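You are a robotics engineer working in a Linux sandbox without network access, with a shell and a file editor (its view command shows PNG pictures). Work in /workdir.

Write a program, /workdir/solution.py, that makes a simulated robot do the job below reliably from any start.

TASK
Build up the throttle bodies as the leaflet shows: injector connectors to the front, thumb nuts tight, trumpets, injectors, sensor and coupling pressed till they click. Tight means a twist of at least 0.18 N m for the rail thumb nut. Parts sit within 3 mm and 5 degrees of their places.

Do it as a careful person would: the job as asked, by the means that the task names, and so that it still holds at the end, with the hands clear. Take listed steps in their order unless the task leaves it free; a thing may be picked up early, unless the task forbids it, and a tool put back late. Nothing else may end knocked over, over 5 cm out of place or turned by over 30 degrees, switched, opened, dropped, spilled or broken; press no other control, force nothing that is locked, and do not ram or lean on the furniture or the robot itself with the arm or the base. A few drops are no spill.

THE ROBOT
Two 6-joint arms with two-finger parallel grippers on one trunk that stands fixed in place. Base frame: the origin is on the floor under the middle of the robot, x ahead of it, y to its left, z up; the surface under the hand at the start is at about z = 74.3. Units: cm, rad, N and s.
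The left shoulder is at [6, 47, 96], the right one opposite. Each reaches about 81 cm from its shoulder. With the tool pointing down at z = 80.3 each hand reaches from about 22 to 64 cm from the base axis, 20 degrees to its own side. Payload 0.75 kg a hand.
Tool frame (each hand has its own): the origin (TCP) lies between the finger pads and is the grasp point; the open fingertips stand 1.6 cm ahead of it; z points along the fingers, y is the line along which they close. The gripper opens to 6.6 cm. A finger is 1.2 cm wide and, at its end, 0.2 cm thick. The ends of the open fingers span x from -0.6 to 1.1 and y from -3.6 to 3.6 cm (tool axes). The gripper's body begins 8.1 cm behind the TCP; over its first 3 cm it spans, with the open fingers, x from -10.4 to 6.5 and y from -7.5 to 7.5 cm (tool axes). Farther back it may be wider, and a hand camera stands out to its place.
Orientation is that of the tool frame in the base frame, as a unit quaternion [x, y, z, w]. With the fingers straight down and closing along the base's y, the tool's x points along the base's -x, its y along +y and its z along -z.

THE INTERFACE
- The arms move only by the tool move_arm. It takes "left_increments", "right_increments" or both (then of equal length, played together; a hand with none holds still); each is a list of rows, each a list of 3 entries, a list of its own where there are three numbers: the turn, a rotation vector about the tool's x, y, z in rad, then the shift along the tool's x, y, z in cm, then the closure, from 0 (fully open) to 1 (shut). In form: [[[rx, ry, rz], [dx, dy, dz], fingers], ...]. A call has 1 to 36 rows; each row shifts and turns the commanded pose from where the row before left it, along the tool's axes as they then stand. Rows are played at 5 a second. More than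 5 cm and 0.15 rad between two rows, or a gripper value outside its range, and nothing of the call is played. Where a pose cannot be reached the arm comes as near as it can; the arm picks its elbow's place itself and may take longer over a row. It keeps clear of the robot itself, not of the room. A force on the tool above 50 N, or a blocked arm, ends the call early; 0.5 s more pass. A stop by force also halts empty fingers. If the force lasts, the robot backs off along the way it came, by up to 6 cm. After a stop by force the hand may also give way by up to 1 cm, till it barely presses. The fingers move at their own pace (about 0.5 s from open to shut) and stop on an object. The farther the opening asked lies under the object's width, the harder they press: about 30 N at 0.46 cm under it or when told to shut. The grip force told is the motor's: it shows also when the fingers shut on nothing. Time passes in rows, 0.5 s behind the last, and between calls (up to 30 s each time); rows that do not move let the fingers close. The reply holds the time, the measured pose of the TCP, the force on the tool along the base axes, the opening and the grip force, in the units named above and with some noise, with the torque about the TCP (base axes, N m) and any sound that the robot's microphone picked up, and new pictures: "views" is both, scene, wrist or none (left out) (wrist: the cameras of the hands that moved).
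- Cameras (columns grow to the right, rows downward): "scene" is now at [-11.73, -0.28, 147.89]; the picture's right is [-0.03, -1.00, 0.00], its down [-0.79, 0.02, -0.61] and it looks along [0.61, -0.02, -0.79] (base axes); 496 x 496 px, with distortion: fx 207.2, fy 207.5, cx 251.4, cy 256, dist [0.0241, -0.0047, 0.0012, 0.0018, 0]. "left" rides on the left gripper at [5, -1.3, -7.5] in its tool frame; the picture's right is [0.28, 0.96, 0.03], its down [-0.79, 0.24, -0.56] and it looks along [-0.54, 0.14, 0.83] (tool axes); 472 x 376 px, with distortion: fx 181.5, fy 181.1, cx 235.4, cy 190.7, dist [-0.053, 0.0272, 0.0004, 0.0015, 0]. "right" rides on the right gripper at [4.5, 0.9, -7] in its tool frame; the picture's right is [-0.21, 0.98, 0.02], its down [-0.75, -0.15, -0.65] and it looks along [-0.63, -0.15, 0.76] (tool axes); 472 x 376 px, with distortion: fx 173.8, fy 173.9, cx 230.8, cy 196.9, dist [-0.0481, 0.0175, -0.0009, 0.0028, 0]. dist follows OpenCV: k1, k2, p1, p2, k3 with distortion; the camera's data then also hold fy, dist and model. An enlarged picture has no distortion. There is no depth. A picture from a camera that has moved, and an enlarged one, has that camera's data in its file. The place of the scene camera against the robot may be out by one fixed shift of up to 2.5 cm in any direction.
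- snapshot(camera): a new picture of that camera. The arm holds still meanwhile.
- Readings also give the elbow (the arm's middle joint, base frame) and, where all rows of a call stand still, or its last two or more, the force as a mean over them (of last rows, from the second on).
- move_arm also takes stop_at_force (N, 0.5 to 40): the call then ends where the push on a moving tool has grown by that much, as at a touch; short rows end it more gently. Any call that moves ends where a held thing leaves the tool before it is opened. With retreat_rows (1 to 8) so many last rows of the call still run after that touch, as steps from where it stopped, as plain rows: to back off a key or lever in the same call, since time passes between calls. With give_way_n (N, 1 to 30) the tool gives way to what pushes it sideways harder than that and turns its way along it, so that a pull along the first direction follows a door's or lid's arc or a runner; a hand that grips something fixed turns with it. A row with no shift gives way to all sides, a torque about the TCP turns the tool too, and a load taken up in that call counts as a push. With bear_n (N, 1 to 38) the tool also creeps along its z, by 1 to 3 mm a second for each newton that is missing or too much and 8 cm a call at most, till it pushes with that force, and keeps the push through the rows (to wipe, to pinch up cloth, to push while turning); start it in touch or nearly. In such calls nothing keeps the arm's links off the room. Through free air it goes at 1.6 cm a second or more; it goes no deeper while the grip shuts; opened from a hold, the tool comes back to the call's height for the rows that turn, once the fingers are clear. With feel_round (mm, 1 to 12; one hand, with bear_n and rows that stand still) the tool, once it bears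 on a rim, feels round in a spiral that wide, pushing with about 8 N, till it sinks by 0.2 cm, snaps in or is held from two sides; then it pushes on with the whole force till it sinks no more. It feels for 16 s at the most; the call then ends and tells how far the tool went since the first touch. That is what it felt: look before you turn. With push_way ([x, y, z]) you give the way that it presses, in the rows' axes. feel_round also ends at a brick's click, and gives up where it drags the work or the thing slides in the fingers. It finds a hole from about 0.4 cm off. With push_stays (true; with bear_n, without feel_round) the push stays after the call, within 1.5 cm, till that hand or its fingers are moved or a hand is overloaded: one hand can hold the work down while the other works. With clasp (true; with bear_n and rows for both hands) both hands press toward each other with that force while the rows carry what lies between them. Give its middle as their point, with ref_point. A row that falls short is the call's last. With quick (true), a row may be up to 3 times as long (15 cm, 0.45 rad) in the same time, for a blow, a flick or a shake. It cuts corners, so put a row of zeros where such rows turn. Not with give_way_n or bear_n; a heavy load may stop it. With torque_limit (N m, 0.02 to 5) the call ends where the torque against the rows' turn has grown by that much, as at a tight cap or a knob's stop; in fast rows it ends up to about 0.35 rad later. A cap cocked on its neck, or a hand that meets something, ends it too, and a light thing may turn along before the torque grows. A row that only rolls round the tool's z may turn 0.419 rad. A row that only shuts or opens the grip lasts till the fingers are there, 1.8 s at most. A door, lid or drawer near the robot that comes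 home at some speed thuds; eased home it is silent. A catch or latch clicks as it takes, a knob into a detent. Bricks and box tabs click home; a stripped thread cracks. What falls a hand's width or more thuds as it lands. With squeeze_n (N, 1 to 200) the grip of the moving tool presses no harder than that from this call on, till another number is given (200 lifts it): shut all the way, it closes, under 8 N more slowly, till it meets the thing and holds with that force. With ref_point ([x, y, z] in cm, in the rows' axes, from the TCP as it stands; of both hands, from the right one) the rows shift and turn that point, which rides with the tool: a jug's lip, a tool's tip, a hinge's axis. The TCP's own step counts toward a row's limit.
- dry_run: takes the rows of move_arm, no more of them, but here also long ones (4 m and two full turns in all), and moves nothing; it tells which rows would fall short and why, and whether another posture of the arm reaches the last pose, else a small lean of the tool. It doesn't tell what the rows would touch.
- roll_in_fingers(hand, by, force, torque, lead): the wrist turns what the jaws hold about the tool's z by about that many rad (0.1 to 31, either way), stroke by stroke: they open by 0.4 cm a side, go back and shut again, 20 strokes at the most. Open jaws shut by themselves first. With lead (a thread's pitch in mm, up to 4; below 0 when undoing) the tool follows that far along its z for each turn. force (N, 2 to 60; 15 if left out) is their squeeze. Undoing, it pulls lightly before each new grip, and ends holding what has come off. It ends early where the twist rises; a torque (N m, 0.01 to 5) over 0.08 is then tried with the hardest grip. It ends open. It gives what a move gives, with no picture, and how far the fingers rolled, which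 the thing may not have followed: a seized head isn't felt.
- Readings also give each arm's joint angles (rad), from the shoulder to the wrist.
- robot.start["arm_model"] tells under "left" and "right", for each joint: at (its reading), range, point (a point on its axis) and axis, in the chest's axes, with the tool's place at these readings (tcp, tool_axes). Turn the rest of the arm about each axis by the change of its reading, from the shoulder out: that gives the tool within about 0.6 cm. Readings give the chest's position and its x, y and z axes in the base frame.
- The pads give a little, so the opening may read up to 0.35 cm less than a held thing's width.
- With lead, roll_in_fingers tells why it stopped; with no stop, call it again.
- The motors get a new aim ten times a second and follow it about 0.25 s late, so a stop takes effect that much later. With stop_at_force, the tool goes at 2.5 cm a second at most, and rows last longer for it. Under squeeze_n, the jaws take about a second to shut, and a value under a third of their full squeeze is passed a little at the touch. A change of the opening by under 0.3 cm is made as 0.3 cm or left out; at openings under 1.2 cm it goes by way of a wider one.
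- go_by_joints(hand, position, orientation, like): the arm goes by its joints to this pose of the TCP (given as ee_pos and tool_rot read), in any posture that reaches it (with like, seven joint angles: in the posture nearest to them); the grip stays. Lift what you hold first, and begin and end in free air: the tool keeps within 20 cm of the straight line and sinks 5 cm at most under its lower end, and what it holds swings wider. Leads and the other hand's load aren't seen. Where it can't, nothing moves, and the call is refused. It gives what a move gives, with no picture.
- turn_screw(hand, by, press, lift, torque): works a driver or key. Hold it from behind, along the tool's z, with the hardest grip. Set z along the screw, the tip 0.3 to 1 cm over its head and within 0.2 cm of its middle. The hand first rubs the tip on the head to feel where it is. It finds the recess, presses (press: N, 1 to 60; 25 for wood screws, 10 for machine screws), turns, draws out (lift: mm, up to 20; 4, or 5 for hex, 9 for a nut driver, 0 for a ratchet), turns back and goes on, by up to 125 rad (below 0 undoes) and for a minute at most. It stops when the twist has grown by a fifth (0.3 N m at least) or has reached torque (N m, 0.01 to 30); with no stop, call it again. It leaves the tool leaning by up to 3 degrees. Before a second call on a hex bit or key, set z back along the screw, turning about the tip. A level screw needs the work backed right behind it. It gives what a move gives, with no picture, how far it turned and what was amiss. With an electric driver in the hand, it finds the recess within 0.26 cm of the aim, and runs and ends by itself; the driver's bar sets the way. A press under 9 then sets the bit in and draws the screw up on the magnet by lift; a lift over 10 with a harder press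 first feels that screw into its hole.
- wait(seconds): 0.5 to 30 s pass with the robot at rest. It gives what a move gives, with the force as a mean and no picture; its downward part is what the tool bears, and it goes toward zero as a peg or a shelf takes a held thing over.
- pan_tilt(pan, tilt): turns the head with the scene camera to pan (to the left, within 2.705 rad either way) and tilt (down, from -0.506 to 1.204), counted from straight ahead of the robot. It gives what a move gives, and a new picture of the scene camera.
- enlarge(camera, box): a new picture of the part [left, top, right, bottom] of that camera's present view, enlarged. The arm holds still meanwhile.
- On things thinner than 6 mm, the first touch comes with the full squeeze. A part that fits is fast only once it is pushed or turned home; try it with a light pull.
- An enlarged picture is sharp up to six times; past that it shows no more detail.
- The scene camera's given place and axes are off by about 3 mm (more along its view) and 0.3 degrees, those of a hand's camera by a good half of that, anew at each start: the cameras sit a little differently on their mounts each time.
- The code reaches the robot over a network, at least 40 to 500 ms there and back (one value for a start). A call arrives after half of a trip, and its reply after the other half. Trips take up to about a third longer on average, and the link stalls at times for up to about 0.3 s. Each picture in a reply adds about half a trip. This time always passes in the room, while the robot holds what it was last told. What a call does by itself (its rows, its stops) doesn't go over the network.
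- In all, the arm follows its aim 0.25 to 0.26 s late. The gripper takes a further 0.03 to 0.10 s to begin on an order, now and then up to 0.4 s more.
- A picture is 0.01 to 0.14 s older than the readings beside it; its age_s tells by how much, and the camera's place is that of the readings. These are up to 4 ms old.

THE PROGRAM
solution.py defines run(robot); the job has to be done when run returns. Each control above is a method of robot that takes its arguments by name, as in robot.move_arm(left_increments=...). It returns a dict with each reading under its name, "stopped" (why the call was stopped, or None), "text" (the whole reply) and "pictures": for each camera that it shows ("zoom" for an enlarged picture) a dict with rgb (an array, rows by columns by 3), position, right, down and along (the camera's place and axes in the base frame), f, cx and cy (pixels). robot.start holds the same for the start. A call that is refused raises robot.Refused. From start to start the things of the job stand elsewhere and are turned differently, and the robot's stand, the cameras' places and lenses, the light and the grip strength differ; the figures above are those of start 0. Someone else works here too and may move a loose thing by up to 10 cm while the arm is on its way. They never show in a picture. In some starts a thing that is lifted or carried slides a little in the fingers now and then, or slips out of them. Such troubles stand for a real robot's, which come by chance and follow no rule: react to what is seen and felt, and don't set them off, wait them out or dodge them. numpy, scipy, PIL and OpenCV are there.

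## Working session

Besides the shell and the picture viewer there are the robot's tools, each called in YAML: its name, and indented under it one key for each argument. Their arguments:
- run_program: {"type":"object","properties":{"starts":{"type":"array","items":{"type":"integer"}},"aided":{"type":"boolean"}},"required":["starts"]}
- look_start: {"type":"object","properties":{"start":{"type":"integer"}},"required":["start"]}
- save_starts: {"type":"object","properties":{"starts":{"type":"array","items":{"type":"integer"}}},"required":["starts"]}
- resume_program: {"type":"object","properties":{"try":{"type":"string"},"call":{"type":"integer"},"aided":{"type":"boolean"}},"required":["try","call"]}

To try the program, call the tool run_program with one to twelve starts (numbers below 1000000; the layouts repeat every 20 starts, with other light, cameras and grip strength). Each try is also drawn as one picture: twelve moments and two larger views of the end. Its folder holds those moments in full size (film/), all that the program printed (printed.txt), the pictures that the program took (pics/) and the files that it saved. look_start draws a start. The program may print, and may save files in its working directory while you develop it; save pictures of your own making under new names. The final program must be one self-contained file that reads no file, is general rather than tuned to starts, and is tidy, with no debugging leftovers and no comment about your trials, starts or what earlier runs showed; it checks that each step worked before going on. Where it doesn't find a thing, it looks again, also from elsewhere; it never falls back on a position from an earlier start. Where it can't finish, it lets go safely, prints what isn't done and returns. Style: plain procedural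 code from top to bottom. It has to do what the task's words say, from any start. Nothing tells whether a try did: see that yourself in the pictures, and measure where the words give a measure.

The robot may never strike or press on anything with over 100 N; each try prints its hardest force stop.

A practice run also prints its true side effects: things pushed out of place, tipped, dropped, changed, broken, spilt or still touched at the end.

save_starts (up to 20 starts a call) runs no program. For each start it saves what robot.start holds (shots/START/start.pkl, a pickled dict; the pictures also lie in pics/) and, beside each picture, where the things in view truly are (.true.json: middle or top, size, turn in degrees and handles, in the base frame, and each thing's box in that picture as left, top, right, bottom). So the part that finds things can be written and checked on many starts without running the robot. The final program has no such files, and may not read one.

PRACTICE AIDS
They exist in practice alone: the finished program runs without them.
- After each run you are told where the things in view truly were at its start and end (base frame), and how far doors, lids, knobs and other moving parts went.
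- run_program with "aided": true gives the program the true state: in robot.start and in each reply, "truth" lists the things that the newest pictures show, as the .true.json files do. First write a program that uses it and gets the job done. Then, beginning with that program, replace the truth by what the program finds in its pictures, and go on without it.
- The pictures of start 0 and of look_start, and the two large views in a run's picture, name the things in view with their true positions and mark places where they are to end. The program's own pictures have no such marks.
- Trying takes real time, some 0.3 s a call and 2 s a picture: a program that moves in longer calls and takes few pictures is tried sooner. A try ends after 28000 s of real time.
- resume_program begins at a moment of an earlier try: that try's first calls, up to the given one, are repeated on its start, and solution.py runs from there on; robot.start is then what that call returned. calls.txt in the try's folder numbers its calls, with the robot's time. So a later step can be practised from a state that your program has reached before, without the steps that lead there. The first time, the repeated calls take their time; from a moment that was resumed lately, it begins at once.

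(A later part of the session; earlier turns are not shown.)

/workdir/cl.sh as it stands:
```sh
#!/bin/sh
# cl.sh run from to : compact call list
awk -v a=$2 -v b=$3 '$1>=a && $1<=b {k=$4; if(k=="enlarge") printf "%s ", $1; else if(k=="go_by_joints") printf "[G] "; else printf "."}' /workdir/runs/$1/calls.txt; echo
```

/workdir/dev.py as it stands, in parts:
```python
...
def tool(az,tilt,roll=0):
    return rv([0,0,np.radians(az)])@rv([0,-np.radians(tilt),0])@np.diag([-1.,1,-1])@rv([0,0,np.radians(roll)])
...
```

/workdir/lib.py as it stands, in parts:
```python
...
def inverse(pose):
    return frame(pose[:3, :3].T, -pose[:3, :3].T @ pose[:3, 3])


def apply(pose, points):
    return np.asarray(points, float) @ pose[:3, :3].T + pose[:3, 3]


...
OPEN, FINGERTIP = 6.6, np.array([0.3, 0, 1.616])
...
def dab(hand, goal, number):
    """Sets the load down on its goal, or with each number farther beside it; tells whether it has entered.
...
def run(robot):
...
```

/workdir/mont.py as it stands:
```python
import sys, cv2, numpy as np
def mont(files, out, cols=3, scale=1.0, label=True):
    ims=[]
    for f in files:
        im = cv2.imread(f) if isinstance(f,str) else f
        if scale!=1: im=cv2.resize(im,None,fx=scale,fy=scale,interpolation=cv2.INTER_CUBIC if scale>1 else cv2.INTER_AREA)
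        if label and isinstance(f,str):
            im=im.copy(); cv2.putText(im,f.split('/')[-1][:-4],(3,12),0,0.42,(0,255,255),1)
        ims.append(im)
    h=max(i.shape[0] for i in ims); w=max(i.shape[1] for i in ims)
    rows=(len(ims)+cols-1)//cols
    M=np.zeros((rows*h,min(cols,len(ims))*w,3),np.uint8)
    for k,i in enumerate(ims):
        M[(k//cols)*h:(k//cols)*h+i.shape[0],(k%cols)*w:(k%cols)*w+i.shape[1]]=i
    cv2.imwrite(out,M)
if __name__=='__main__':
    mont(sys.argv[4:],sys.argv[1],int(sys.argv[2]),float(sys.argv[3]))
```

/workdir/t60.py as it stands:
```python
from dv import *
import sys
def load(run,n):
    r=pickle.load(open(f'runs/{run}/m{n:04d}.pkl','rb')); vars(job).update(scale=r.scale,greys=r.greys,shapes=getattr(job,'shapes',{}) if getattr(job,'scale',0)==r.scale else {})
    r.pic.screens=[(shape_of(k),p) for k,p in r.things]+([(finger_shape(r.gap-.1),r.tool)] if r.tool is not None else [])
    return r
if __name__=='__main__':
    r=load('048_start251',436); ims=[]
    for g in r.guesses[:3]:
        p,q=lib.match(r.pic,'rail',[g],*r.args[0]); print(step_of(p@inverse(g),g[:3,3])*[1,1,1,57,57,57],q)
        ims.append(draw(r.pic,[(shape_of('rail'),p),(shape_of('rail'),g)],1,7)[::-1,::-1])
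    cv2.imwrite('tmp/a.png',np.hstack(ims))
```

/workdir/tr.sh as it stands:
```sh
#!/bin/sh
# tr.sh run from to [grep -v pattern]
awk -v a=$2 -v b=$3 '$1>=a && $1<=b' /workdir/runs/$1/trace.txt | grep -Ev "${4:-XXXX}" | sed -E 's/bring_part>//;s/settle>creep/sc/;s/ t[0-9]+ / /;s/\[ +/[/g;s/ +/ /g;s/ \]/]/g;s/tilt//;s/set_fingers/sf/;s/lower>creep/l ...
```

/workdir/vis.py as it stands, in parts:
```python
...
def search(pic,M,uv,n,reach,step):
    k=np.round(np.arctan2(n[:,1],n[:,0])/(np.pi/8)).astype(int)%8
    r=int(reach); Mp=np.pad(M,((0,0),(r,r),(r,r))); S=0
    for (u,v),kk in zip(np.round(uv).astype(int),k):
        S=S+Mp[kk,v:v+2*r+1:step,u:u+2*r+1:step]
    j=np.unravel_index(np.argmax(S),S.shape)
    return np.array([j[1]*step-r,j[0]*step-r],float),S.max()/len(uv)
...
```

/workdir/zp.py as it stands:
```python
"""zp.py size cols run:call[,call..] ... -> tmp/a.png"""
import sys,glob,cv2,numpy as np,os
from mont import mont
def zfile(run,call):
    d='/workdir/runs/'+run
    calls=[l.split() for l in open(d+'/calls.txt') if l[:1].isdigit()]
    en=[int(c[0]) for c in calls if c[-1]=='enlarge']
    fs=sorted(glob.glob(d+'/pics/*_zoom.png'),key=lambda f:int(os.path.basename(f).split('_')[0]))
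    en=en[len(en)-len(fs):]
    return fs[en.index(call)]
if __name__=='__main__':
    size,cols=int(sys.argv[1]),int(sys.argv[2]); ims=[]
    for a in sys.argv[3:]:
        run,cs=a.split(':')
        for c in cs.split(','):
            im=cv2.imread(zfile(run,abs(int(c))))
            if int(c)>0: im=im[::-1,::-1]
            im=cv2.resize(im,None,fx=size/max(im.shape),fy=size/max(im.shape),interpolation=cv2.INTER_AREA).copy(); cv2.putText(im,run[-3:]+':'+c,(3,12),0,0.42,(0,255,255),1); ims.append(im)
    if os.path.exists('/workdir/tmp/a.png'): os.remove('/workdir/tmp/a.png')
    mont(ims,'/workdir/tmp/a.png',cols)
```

View /workdir/tmp/a.png

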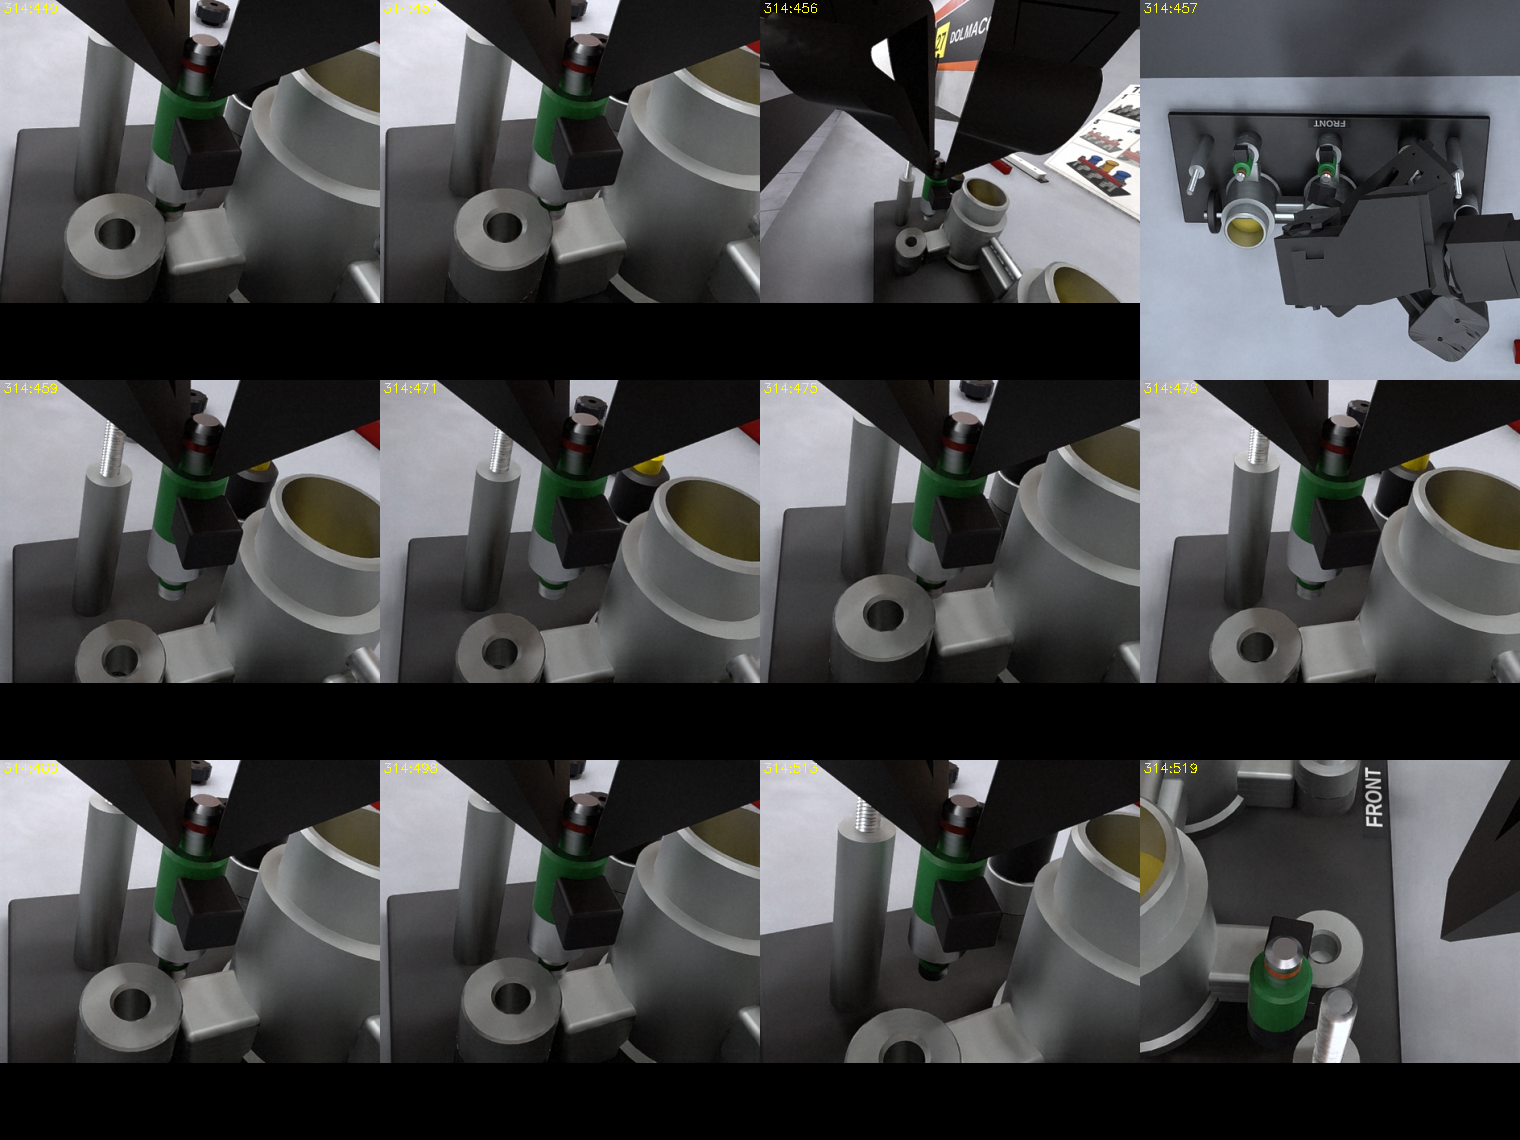

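```bash
cd /workdir && python3 zp.py 380 4 061_start314:440,454,456,457,459,471,475,478,486,498,513,519; ./cl.sh 061_start318 330 700; cat > t97.py <<'EOF'
import glob,re,collections
c=collections.Counter()
for f in sorted(glob.glob('runs/054_*/trace.txt')+glob.glob('runs/049_*/trace.txt')):
    on=False; out=[]
    for l in open(f):
        if 'MARK 0' in l: on=True
        if 'MARK 3' in l: break
        if on and re.search('click|snap|pop',l) and 'EVENT' not in l:
            w=l.split(); F=re.search(r'F\[(.*?)\]',l)[1].split()
            out.append(f"{w[0]}:{w[2].split('>',1)[1]}:{F[2]}"+(':POP' if 'pop' in l else ''))
        if on and 'SITS' in l:
            m=re.search(r'\[(.*?)\].*\] (\S+)',l); out.append(f"(z{float(m[1].split()[2]):.1f} s{m[2]})")
    print(f[5:17],' '.join(out))
EOF
python3 t97.py | cut -c1-230
```

```text
.......337 .339 340 ......347 ....352 353 .......361 .363 ..............378 379 ..382 383 384 .386 ......393 .395 396 397 398 .400 401 402 403 ..............418 419 420 .......428 429 ....434 ............................463 ..........................490 491 ....496 ...............................528 ......................551 552 ....557 .............................587 ........................612 613 ....618 ......625 .627 628 629 630 .632 633 634 635 .........645 646 647 .649 650 651 652 .........662 663 664 .666 667 668 669 .............683 684 685 .......693 694 [G] ...[G] .
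049_start260 (z2.1 s-6.9) 277:push_home>press:11 (z2.4 s-2.5) (z2.4 s-2.1) 334:push_home>press:9 (z2.4 s-0.5) (z2.4 s-5.0) 392:push_home>press:16 (z2.3 s-0.6)
049_start261 (z2.5 s-6.5) 308:push_home>press:15 (z2.4 s-0.1) (z2.4 s-26.7) (z2.3 s-0.1) 402:push_home>press:11 (z2.3 s0.1) (z2.5 s11.4) 464:push_home>press:20 (z2.3 s0.5)
049_start263 (z2.5 s-14.0) 309:push_home>press:18 (z2.2 s-0.3) (z2.4 s-0.3) 366:push_home>press:7 (z2.3 s0.6) (z2.3 s-1.5) 417:push_home>press:11 (z2.2 s-1.6)
049_start264 (z2.3 s2.6) 253:push_home>press:19 (z2.2 s0.6) (z2.4 s-20.3) 311:push_home>press:19 (z2.3 s2.5) (z2.4 s5.7) 372:push_home>press:18 (z2.3 s1.0)
049_start265 
049_start266 (z2.4 s-20.2) 282:push_home>press:10 (z2.3 s0.2) (z2.2 s-148.7) (z2.3 s8.0) 506:push_home>press:6 (z2.1 s-1.3)
049_start269 (z2.2 s-0.2) 265:push_home>press:29 (z2.1 s-1.0) (z2.4 s-14.8) 329:push_home>press:28 (z2.2 s3.0) (z2.3 s-150.1) (z2.3 s-4.2) 408:push_home>press:34 (z2.3 s1.0)
049_start271 (z2.4 s-12.3) 285:push_home>press:7 (z2.1 s0.7) (z2.4 s-5.5) 334:push_home>press:10 (z2.3 s1.7) (z2.5 s92.5) (z2.4 s-15.7) 424:push_home>set_fingers:1 (z2.3 s-15.0) 449:insert>travel:3:POP (z2.4 s2.8) 488:push_home>pr
049_start274 (z2.5 s-37.5) (z2.4 s1.2) 394:push_home>press:28 (z2.3 s1.9) (z2.4 s-1.7) 491:push_home>press:30 (z2.4 s-0.5) (z2.5 s-148.8) (z2.5 s-3.1) 593:push_home>press:26 (z2.2 s-2.3)
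049_start275 (z2.4 s-0.2) 252:push_home>press:27 (z2.3 s1.5) (z2.2 s0.1) 306:push_home>press:31 (z2.2 s1.6) (z2.3 s-2.4) 364:push_home>press:30 (z2.3 s-0.3)
049_start278 (z2.4 s-31.2) (z2.5 s0.9) 292:push_home>press:8 (z2.5 s1.3) (z2.6 s-3.2) 347:push_home>press:8 (z2.4 s-2.5) (z2.7 s-2.2) 396:push_home>press:7 (z2.4 s0.4)
049_start279 (z2.5 s-3.8) 276:push_home>press:5 (z2.3 s-1.0) (z2.5 s-4.5) 335:push_home>press:4 (z2.4 s1.1) (z2.5 s-1.4) 380:push_home>press:5 (z2.4 s1.2)
054_start262 (z2.4 s-14.6) 413:push_home>press:20 (z2.3 s-0.4) (z2.4 s0.4) 473:push_home>press:19 (z2.2 s-0.1) (z2.4 s1.8) 541:push_home>press:17 (z2.2 s2.0)
054_start267 (z2.5 s-13.2) 294:push_home>press:25 (z2.3 s1.3) (z2.5 s-5.9) 364:push_home>press:16 (z2.3 s1.8) (z2.5 s-2.5) 433:push_home>press:36 (z2.3 s-2.1)
054_start268 (z2.3 s-13.8) 283:push_home>press:6 (z2.2 s1.2) (z2.4 s-16.3) 336:push_home>press:10 (z2.1 s-1.7) (z2.4 s7.5) 382:push_home>set_fingers:3 (z2.2 s6.9) 408:grip>set_fingers:0:POP (z2.3 s-9.2) 439:push_home>press:7 441:d
054_start270 (z2.3 s-0.6) 270:push_home>press:19 (z2.2 s0.4) (z2.4 s-1.4) 341:push_home>press:22 (z2.2 s2.2) (z2.4 s-2.6) 396:push_home>press:20 (z2.4 s1.0)
054_start272 (z2.2 s-11.8) 244:push_home>press:12 (z2.1 s0.1) (z2.2 s2.9) 294:push_home>press:7 (z2.3 s1.7) (z2.5 s-0.9) 350:push_home>press:2 (z2.3 s1.4)
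054_start273 (z2.4 s-16.8) 310:push_home>press:12 (z2.3 s1.3) (z2.4 s-2.5) 379:push_home>press:12 (z2.3 s2.5) (z2.3 s88.7) 468:grip>set_fingers:2 469:pick>creep:-4:POP (z2.3 s0.6) 504:push_home>press:11 (z2.1 s0.5)
054_start276 (z2.4 s0.1) 247:push_home>press:8 (z2.1 s-1.6) (z2.4 s0.6) 315:push_home>press:14 (z2.1 s-2.8) (z2.4 s-1.0) 381:push_home>press:15 (z2.3 s1.5)
054_start277 (z2.4 s-23.9) 238:push_home>press:26 (z2.2 s-0.5) (z2.5 s0.4) 305:push_home>press:26 (z2.2 s2.4) (z2.7 s-2.4) 364:push_home>press:28 (z2.5 s0.2)
054_start280 (z2.4 s5.4) 335:push_home>press:24 (z2.5 s-1.2) (z2.5 s-1.4) 401:push_home>press:31 (z2.3 s1.4) (z2.4 s11.8) 472:push_home>press:31 (z2.4 s0.7)
054_start285 (z2.3 s-16.1) 268:push_home>press:28 (z2.2 s0.5) (z2.3 s-8.6) 327:push_home>press:28 (z2.3 s1.2) (z2.4 s-4.2) 388:push_home>press:28 (z2.2 s-0.1)
054_start286 (z2.2 s-13.5) 348:push_home>press:20 (z2.2 s0.6) (z2.3 s-64.1) (z2.2 s0.3) 472:push_home>press:19 (z2.2 s-0.4) (z2.1 s-148.3) (z2.5 s-5.4) 554:push_home>press:22 (z2.2 s0.2)
054_start291 (z2.3 s0.2) 261:push_home>press:26 (z2.2 s1.1) (z2.4 s0.8) 315:push_home>press:18 (z2.2 s0.4) (z2.4 s102.2) (z2.5 s-25.1) (z2.5 s0.1) 452:push_home>press:18 (z2.3 s1.4)
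```

View /workdir/tmp/a.png

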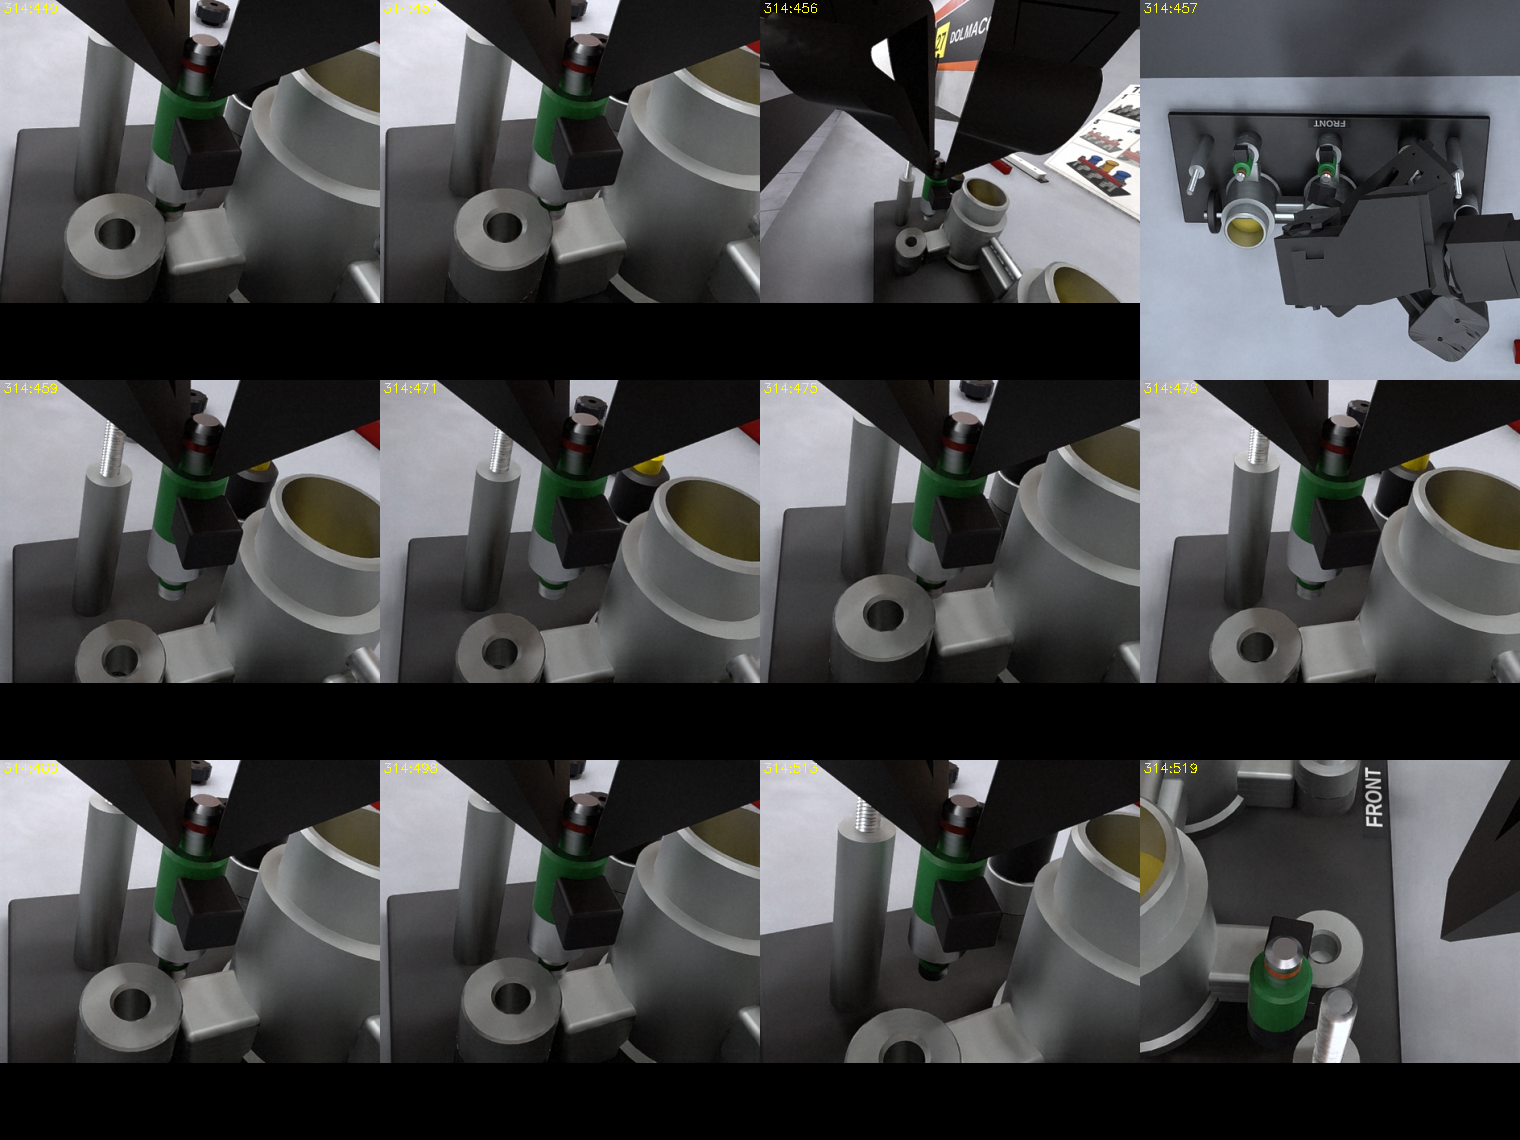

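```bash
cd /workdir && cat > t98.py <<'EOF'
from t60 import *
import glob,re
rows=[]
for f in sorted(glob.glob('runs/054_*/trace.txt')+glob.glob('runs/049_*/trace.txt')):
    on=False; run=f.split('/')[1]
    for l in open(f):
        if 'MARK 0' in l: on=True
        if 'MARK 3' in l: break
        if on and 'push_home>set_fingers' in l:
            n=int(l.split()[0]); z=float(re.search(r'p\[(.*?)\]',l)[1].split()[2]); gap=float(re.search(r'gap(\S+)',l)[1]); F=re.search(r'F\[(.*?)\]',l)[1].split()[2]
            try: r=load(run,n+1)
            except Exception: continue
            t=apply(inverse(r.pose)@r.tool,FINGERTIP)
            rows.append((round(t[2]/r.scale,2),round(z/r.scale-2.5,2),gap,F,t[:2].round(2),round(np.degrees(np.arccos(-r.tool[2,2]))),run[:3]+run[9:],n,'CLICK' if re.search('click|snap',l) else ''))
rows.sort(key=lambda r:r[0])
for r in rows[:16]+rows[-4:]+[r for r in rows if r[-1]]: print(*r)
a=np.array([r[:3] for r in rows]); print(len(a),a.mean(0),a.std(0),np.corrcoef(a[:,0],a[:,1])[0,1])
EOF
python3 t98.py; ./tr.sh 054_start273 462 470 | cut -c1-150; python3 zp.py 400 4 061_start318:386,393,401,-402,418,-419,429,491,613,618,625,-646
```

```text
3.95 4.12 0.71 2 [-0.04  0.05] 2 049263 361 
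4.06 4.11 0.75 1 [-0.    0.14] 2 049260 331 
4.06 4.13 0.72 2 [-0.03  0.08] 1 054262 468 
4.08 4.09 0.77 2 [-0.2   0.02] 2 049260 272 
4.11 4.15 0.76 3 [-0.02  0.03] 0 049274 386 
4.11 4.07 0.71 3 [ 0.07 -0.03] 10 054268 382 CLICK
4.13 4.06 0.68 8 [-0.03  0.02] 9 054268 454 CLICK
4.14 4.07 0.68 2 [-0.08  0.03] 8 054268 470 CLICK
4.15 4.12 1.19 1 [ 0.18 -0.05] 11 049269 398 
4.15 4.13 0.76 2 [0.03 0.  ] 1 049279 331 
4.19 4.1 0.7 1 [ 0.14 -0.  ] 10 049271 424 CLICK
4.2 4.09 0.72 -1 [-0.03 -0.03] 1 049261 393 
4.2 4.27 0.7 2 [ 0.03 -0.02] 1 049264 302 
4.2 4.13 0.7 5 [-0.01 -0.05] 2 049275 296 
4.21 4.15 0.77 2 [0.08 0.01] 0 049278 289 
4.22 4.19 0.71 3 [ 0.07 -0.04] 10 054268 435 
4.6 4.55 0.72 -1 [ 0.04 -0.02] 11 054272 344 
4.63 4.54 0.79 2 [-0.12  0.02] 1 049278 391 
4.68 4.45 0.74 2 [ 0.13 -0.14] 10 049261 457 
4.7 4.55 0.72 3 [0.06 0.05] 0 054267 285 
4.11 4.07 0.71 3 [ 0.07 -0.03] 10 054268 382 CLICK
4.13 4.06 0.68 8 [-0.03  0.02] 9 054268 454 CLICK
4.14 4.07 0.68 2 [-0.08  0.03] 8 054268 470 CLICK
4.19 4.1 0.7 1 [ 0.14 -0.  ] 10 049271 424 CLICK
73 [4.33 4.29 0.72] [0.15 0.15 0.06] 0.8094958153021974
462 SEE inspect r injector [0.12 0.09 -1.53 0.76 1.36 -1.47] q 0.8
462 SITS injector [-7.05 -3.07 2.29] [0.5 0.6] 88.7
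463 pick>grip>travel r - p[-6.45 -2.91 11.27] [-11.8 -11.3] yaw43.8 F[1 2 3] gap4.49 g0.1 T0.01 
464 SEE see_loose r injector [-0.12 0.07 -0.1 -0.23 0.3 -0.33] q 0.75
465 grip>sc r - p[-6.67 -2.78 9.01] [-12.1 -11.4] yaw43.1 F[-1 -1 2] gap2.39 g0.0 T0.05 
466 grip>sc r - p[-6.97 -3.04 7.41] [-12. -11.6] yaw42.8 F[0 -1 2] gap2.39 g0.1 T0.06 
467 grip>sc r - p[-7.15 -3.21 6.22] [-12.1 -11.8] yaw43.2 F[0 -1 3] gap2.39 g0.0 T0.07 
468 EVENT move_arm {'heard': 'snap'} 
468 pick>grip>sf r - p[-7.15 -3.18 6.15] [-11.9 -12.1] yaw43.3 F[-3 -7 2] gap0.69 g32.9 T-0.04 snap
469 EVENT move_arm {'heard': 'pop'} 
469 pick>creep r injector p[-7.22 -3.27 4.64] [1. 0.5] yaw88.5 F[5 8 -4] gap0.69 g32.4 T-0.05 pop
470 SEE see_load r injector [0.01 0.01 -0.13 -0.72 -0.77 -0.78] q 0.72
```

View /workdir/tmp/a.png

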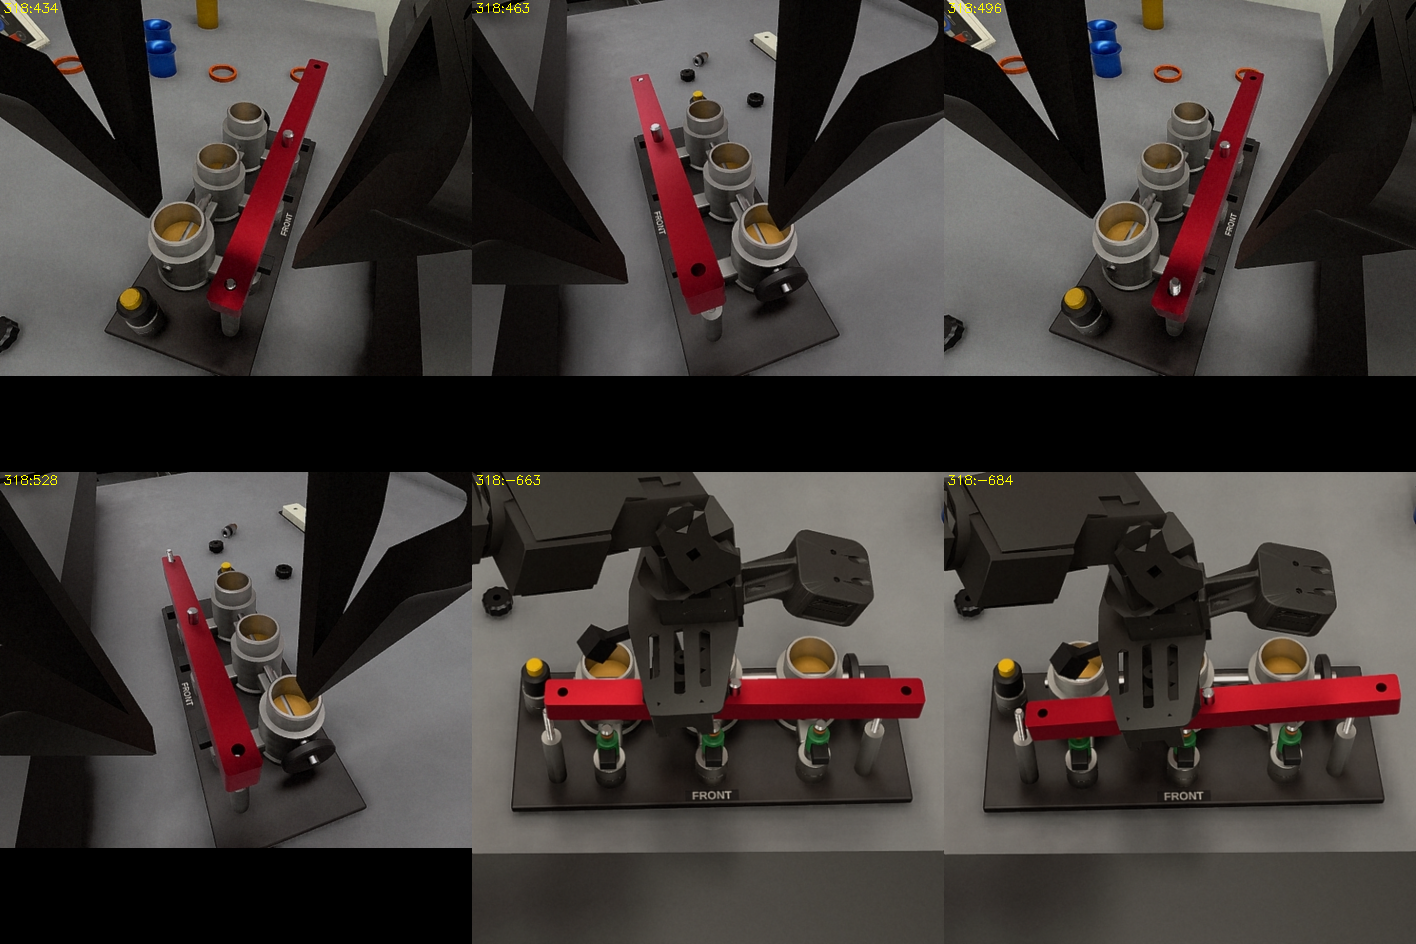

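```bash
cd /workdir && python3 zp.py 472 3 061_start318:434,463,496,528,-663,-684; cat > t99.py <<'EOF'
import glob,re
for f in sorted(glob.glob('runs/05[0-4]_*/trace.txt')+glob.glob('runs/06*/trace.txt')):
    out=[]; last=None
    for l in open(f):
        if 'MARK 4' in l: break
        if 'dab>relax' in l and ' rail ' in l:
            p=re.search(r'p\[(.*?)\]',l)[1].split(); out.append('dab(%s %s %s)'%tuple(p))
        if 'SITS rail' in l: out.append('S'+re.sub(r'\s+',' ',l.split('rail')[1].strip()))
        if 'ease_rail>draw_off>relax' in l: out.append('E'+re.search(r'p\[(.*?)\]',l)[1].split()[2])
    if out: print(f[5:8]+f[14:17],' '.join(out))
EOF
python3 t99.py | cut -c1-250
```

```text
051260 dab(-0.05 -3.31 9.13) S[ 0.09 -3.4 9.12] [ 4.4 -0.1] -179.3 E11.3 E11.25 S[-0.02 -3.2 7.88] [ 0.5 -0.1] -1.3 E11.23 E11.05 S[ 0.02 -3.27 6.63] [-1.5 -0.2] 0.1
052271 dab(-0.1 -2.92 5.85) S[ 0.01 -3.1 6.85] [ 5.7 -0.5] 1.4
053278 dab(0.08 -3.56 10.04) dab(0.13 -3.76 9.34) S[ 0.12 -3.84 9.27] [2.9 2.9] 2.0 E8.86 E8.92
054262 dab(0.12 -3.14 9.76) dab(-0.01 -3.25 6.31) S[ 0.04 -3.29 6.52] [-0.8 0.7] -179.8
054267 dab(-0.09 -3.16 9.46) dab(-0.12 -3.03 9.48) dab(0.26 -3.03 9.63) dab(-0.07 -3. 6.21) S[ 0.02 -2.92 6.45] [ 0.3 -4.3] -0.1
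054268 dab(0.05 -2.98 5.83) S[ 0.13 -2.96 5.75] [-0.8 -1.9] -179.9
054270 dab(0.05 -3.17 6.27) S[ 0.01 -2.95 6.44] [-0.7 -4.9] -0.2
054272 dab(0.04 -3.09 6.1) S[ 0.12 -2.96 6.22] [-0.6 -4.4] -179.7
054273 dab(-0. -3.05 8.57) S[-0.01 -3.07 7.29] [5. 1.5] 179.9 E9.66 E8.07 S[ 0.02 -3.07 6.04] [-0.6 1.1] -0.2 E8.01 E8.03
054276 dab(-0.12 -3.14 9.77) dab(-0.02 -3.12 9.81) dab(0.25 -3.14 8.95) S[-0. -2.91 8.17] [-0.1 -4.1] -0.6 E8.34 E8.16
054277 dab(0.06 -3.13 9.75) dab(-0.01 -3.21 9.7) dab(0.26 -3.08 9.66) dab(-0.07 -3.09 8.78) S[-0.08 -3.12 9.19] [5.1 2.7] 0.0 E8.7 E8.63
054280 dab(0.01 -3.25 6.73) S[-0.01 -3.22 6.43] [ 0. -1.3] 0.4
054285 dab(-0.01 -3.1 6.27) S[ 0.19 -3.17 6.11] [-0.8 1. ] -180.0
054286 dab(0.04 -3.14 9.24) dab(0.05 -3.05 9.36) dab(0.13 -2.97 5.85) S[ 0.01 -3.11 6.08] [-0.7 1.7] -0.1
054291 dab(0.14 -3. 5.98) S[ 0.01 -2.78 6.3 ] [-1. -5.8] -0.5
060300 dab(0.08 -3.23 6.56) S[ 0.15 -3.09 6.3 ] [ 0.4 -4.1] 0.7
```

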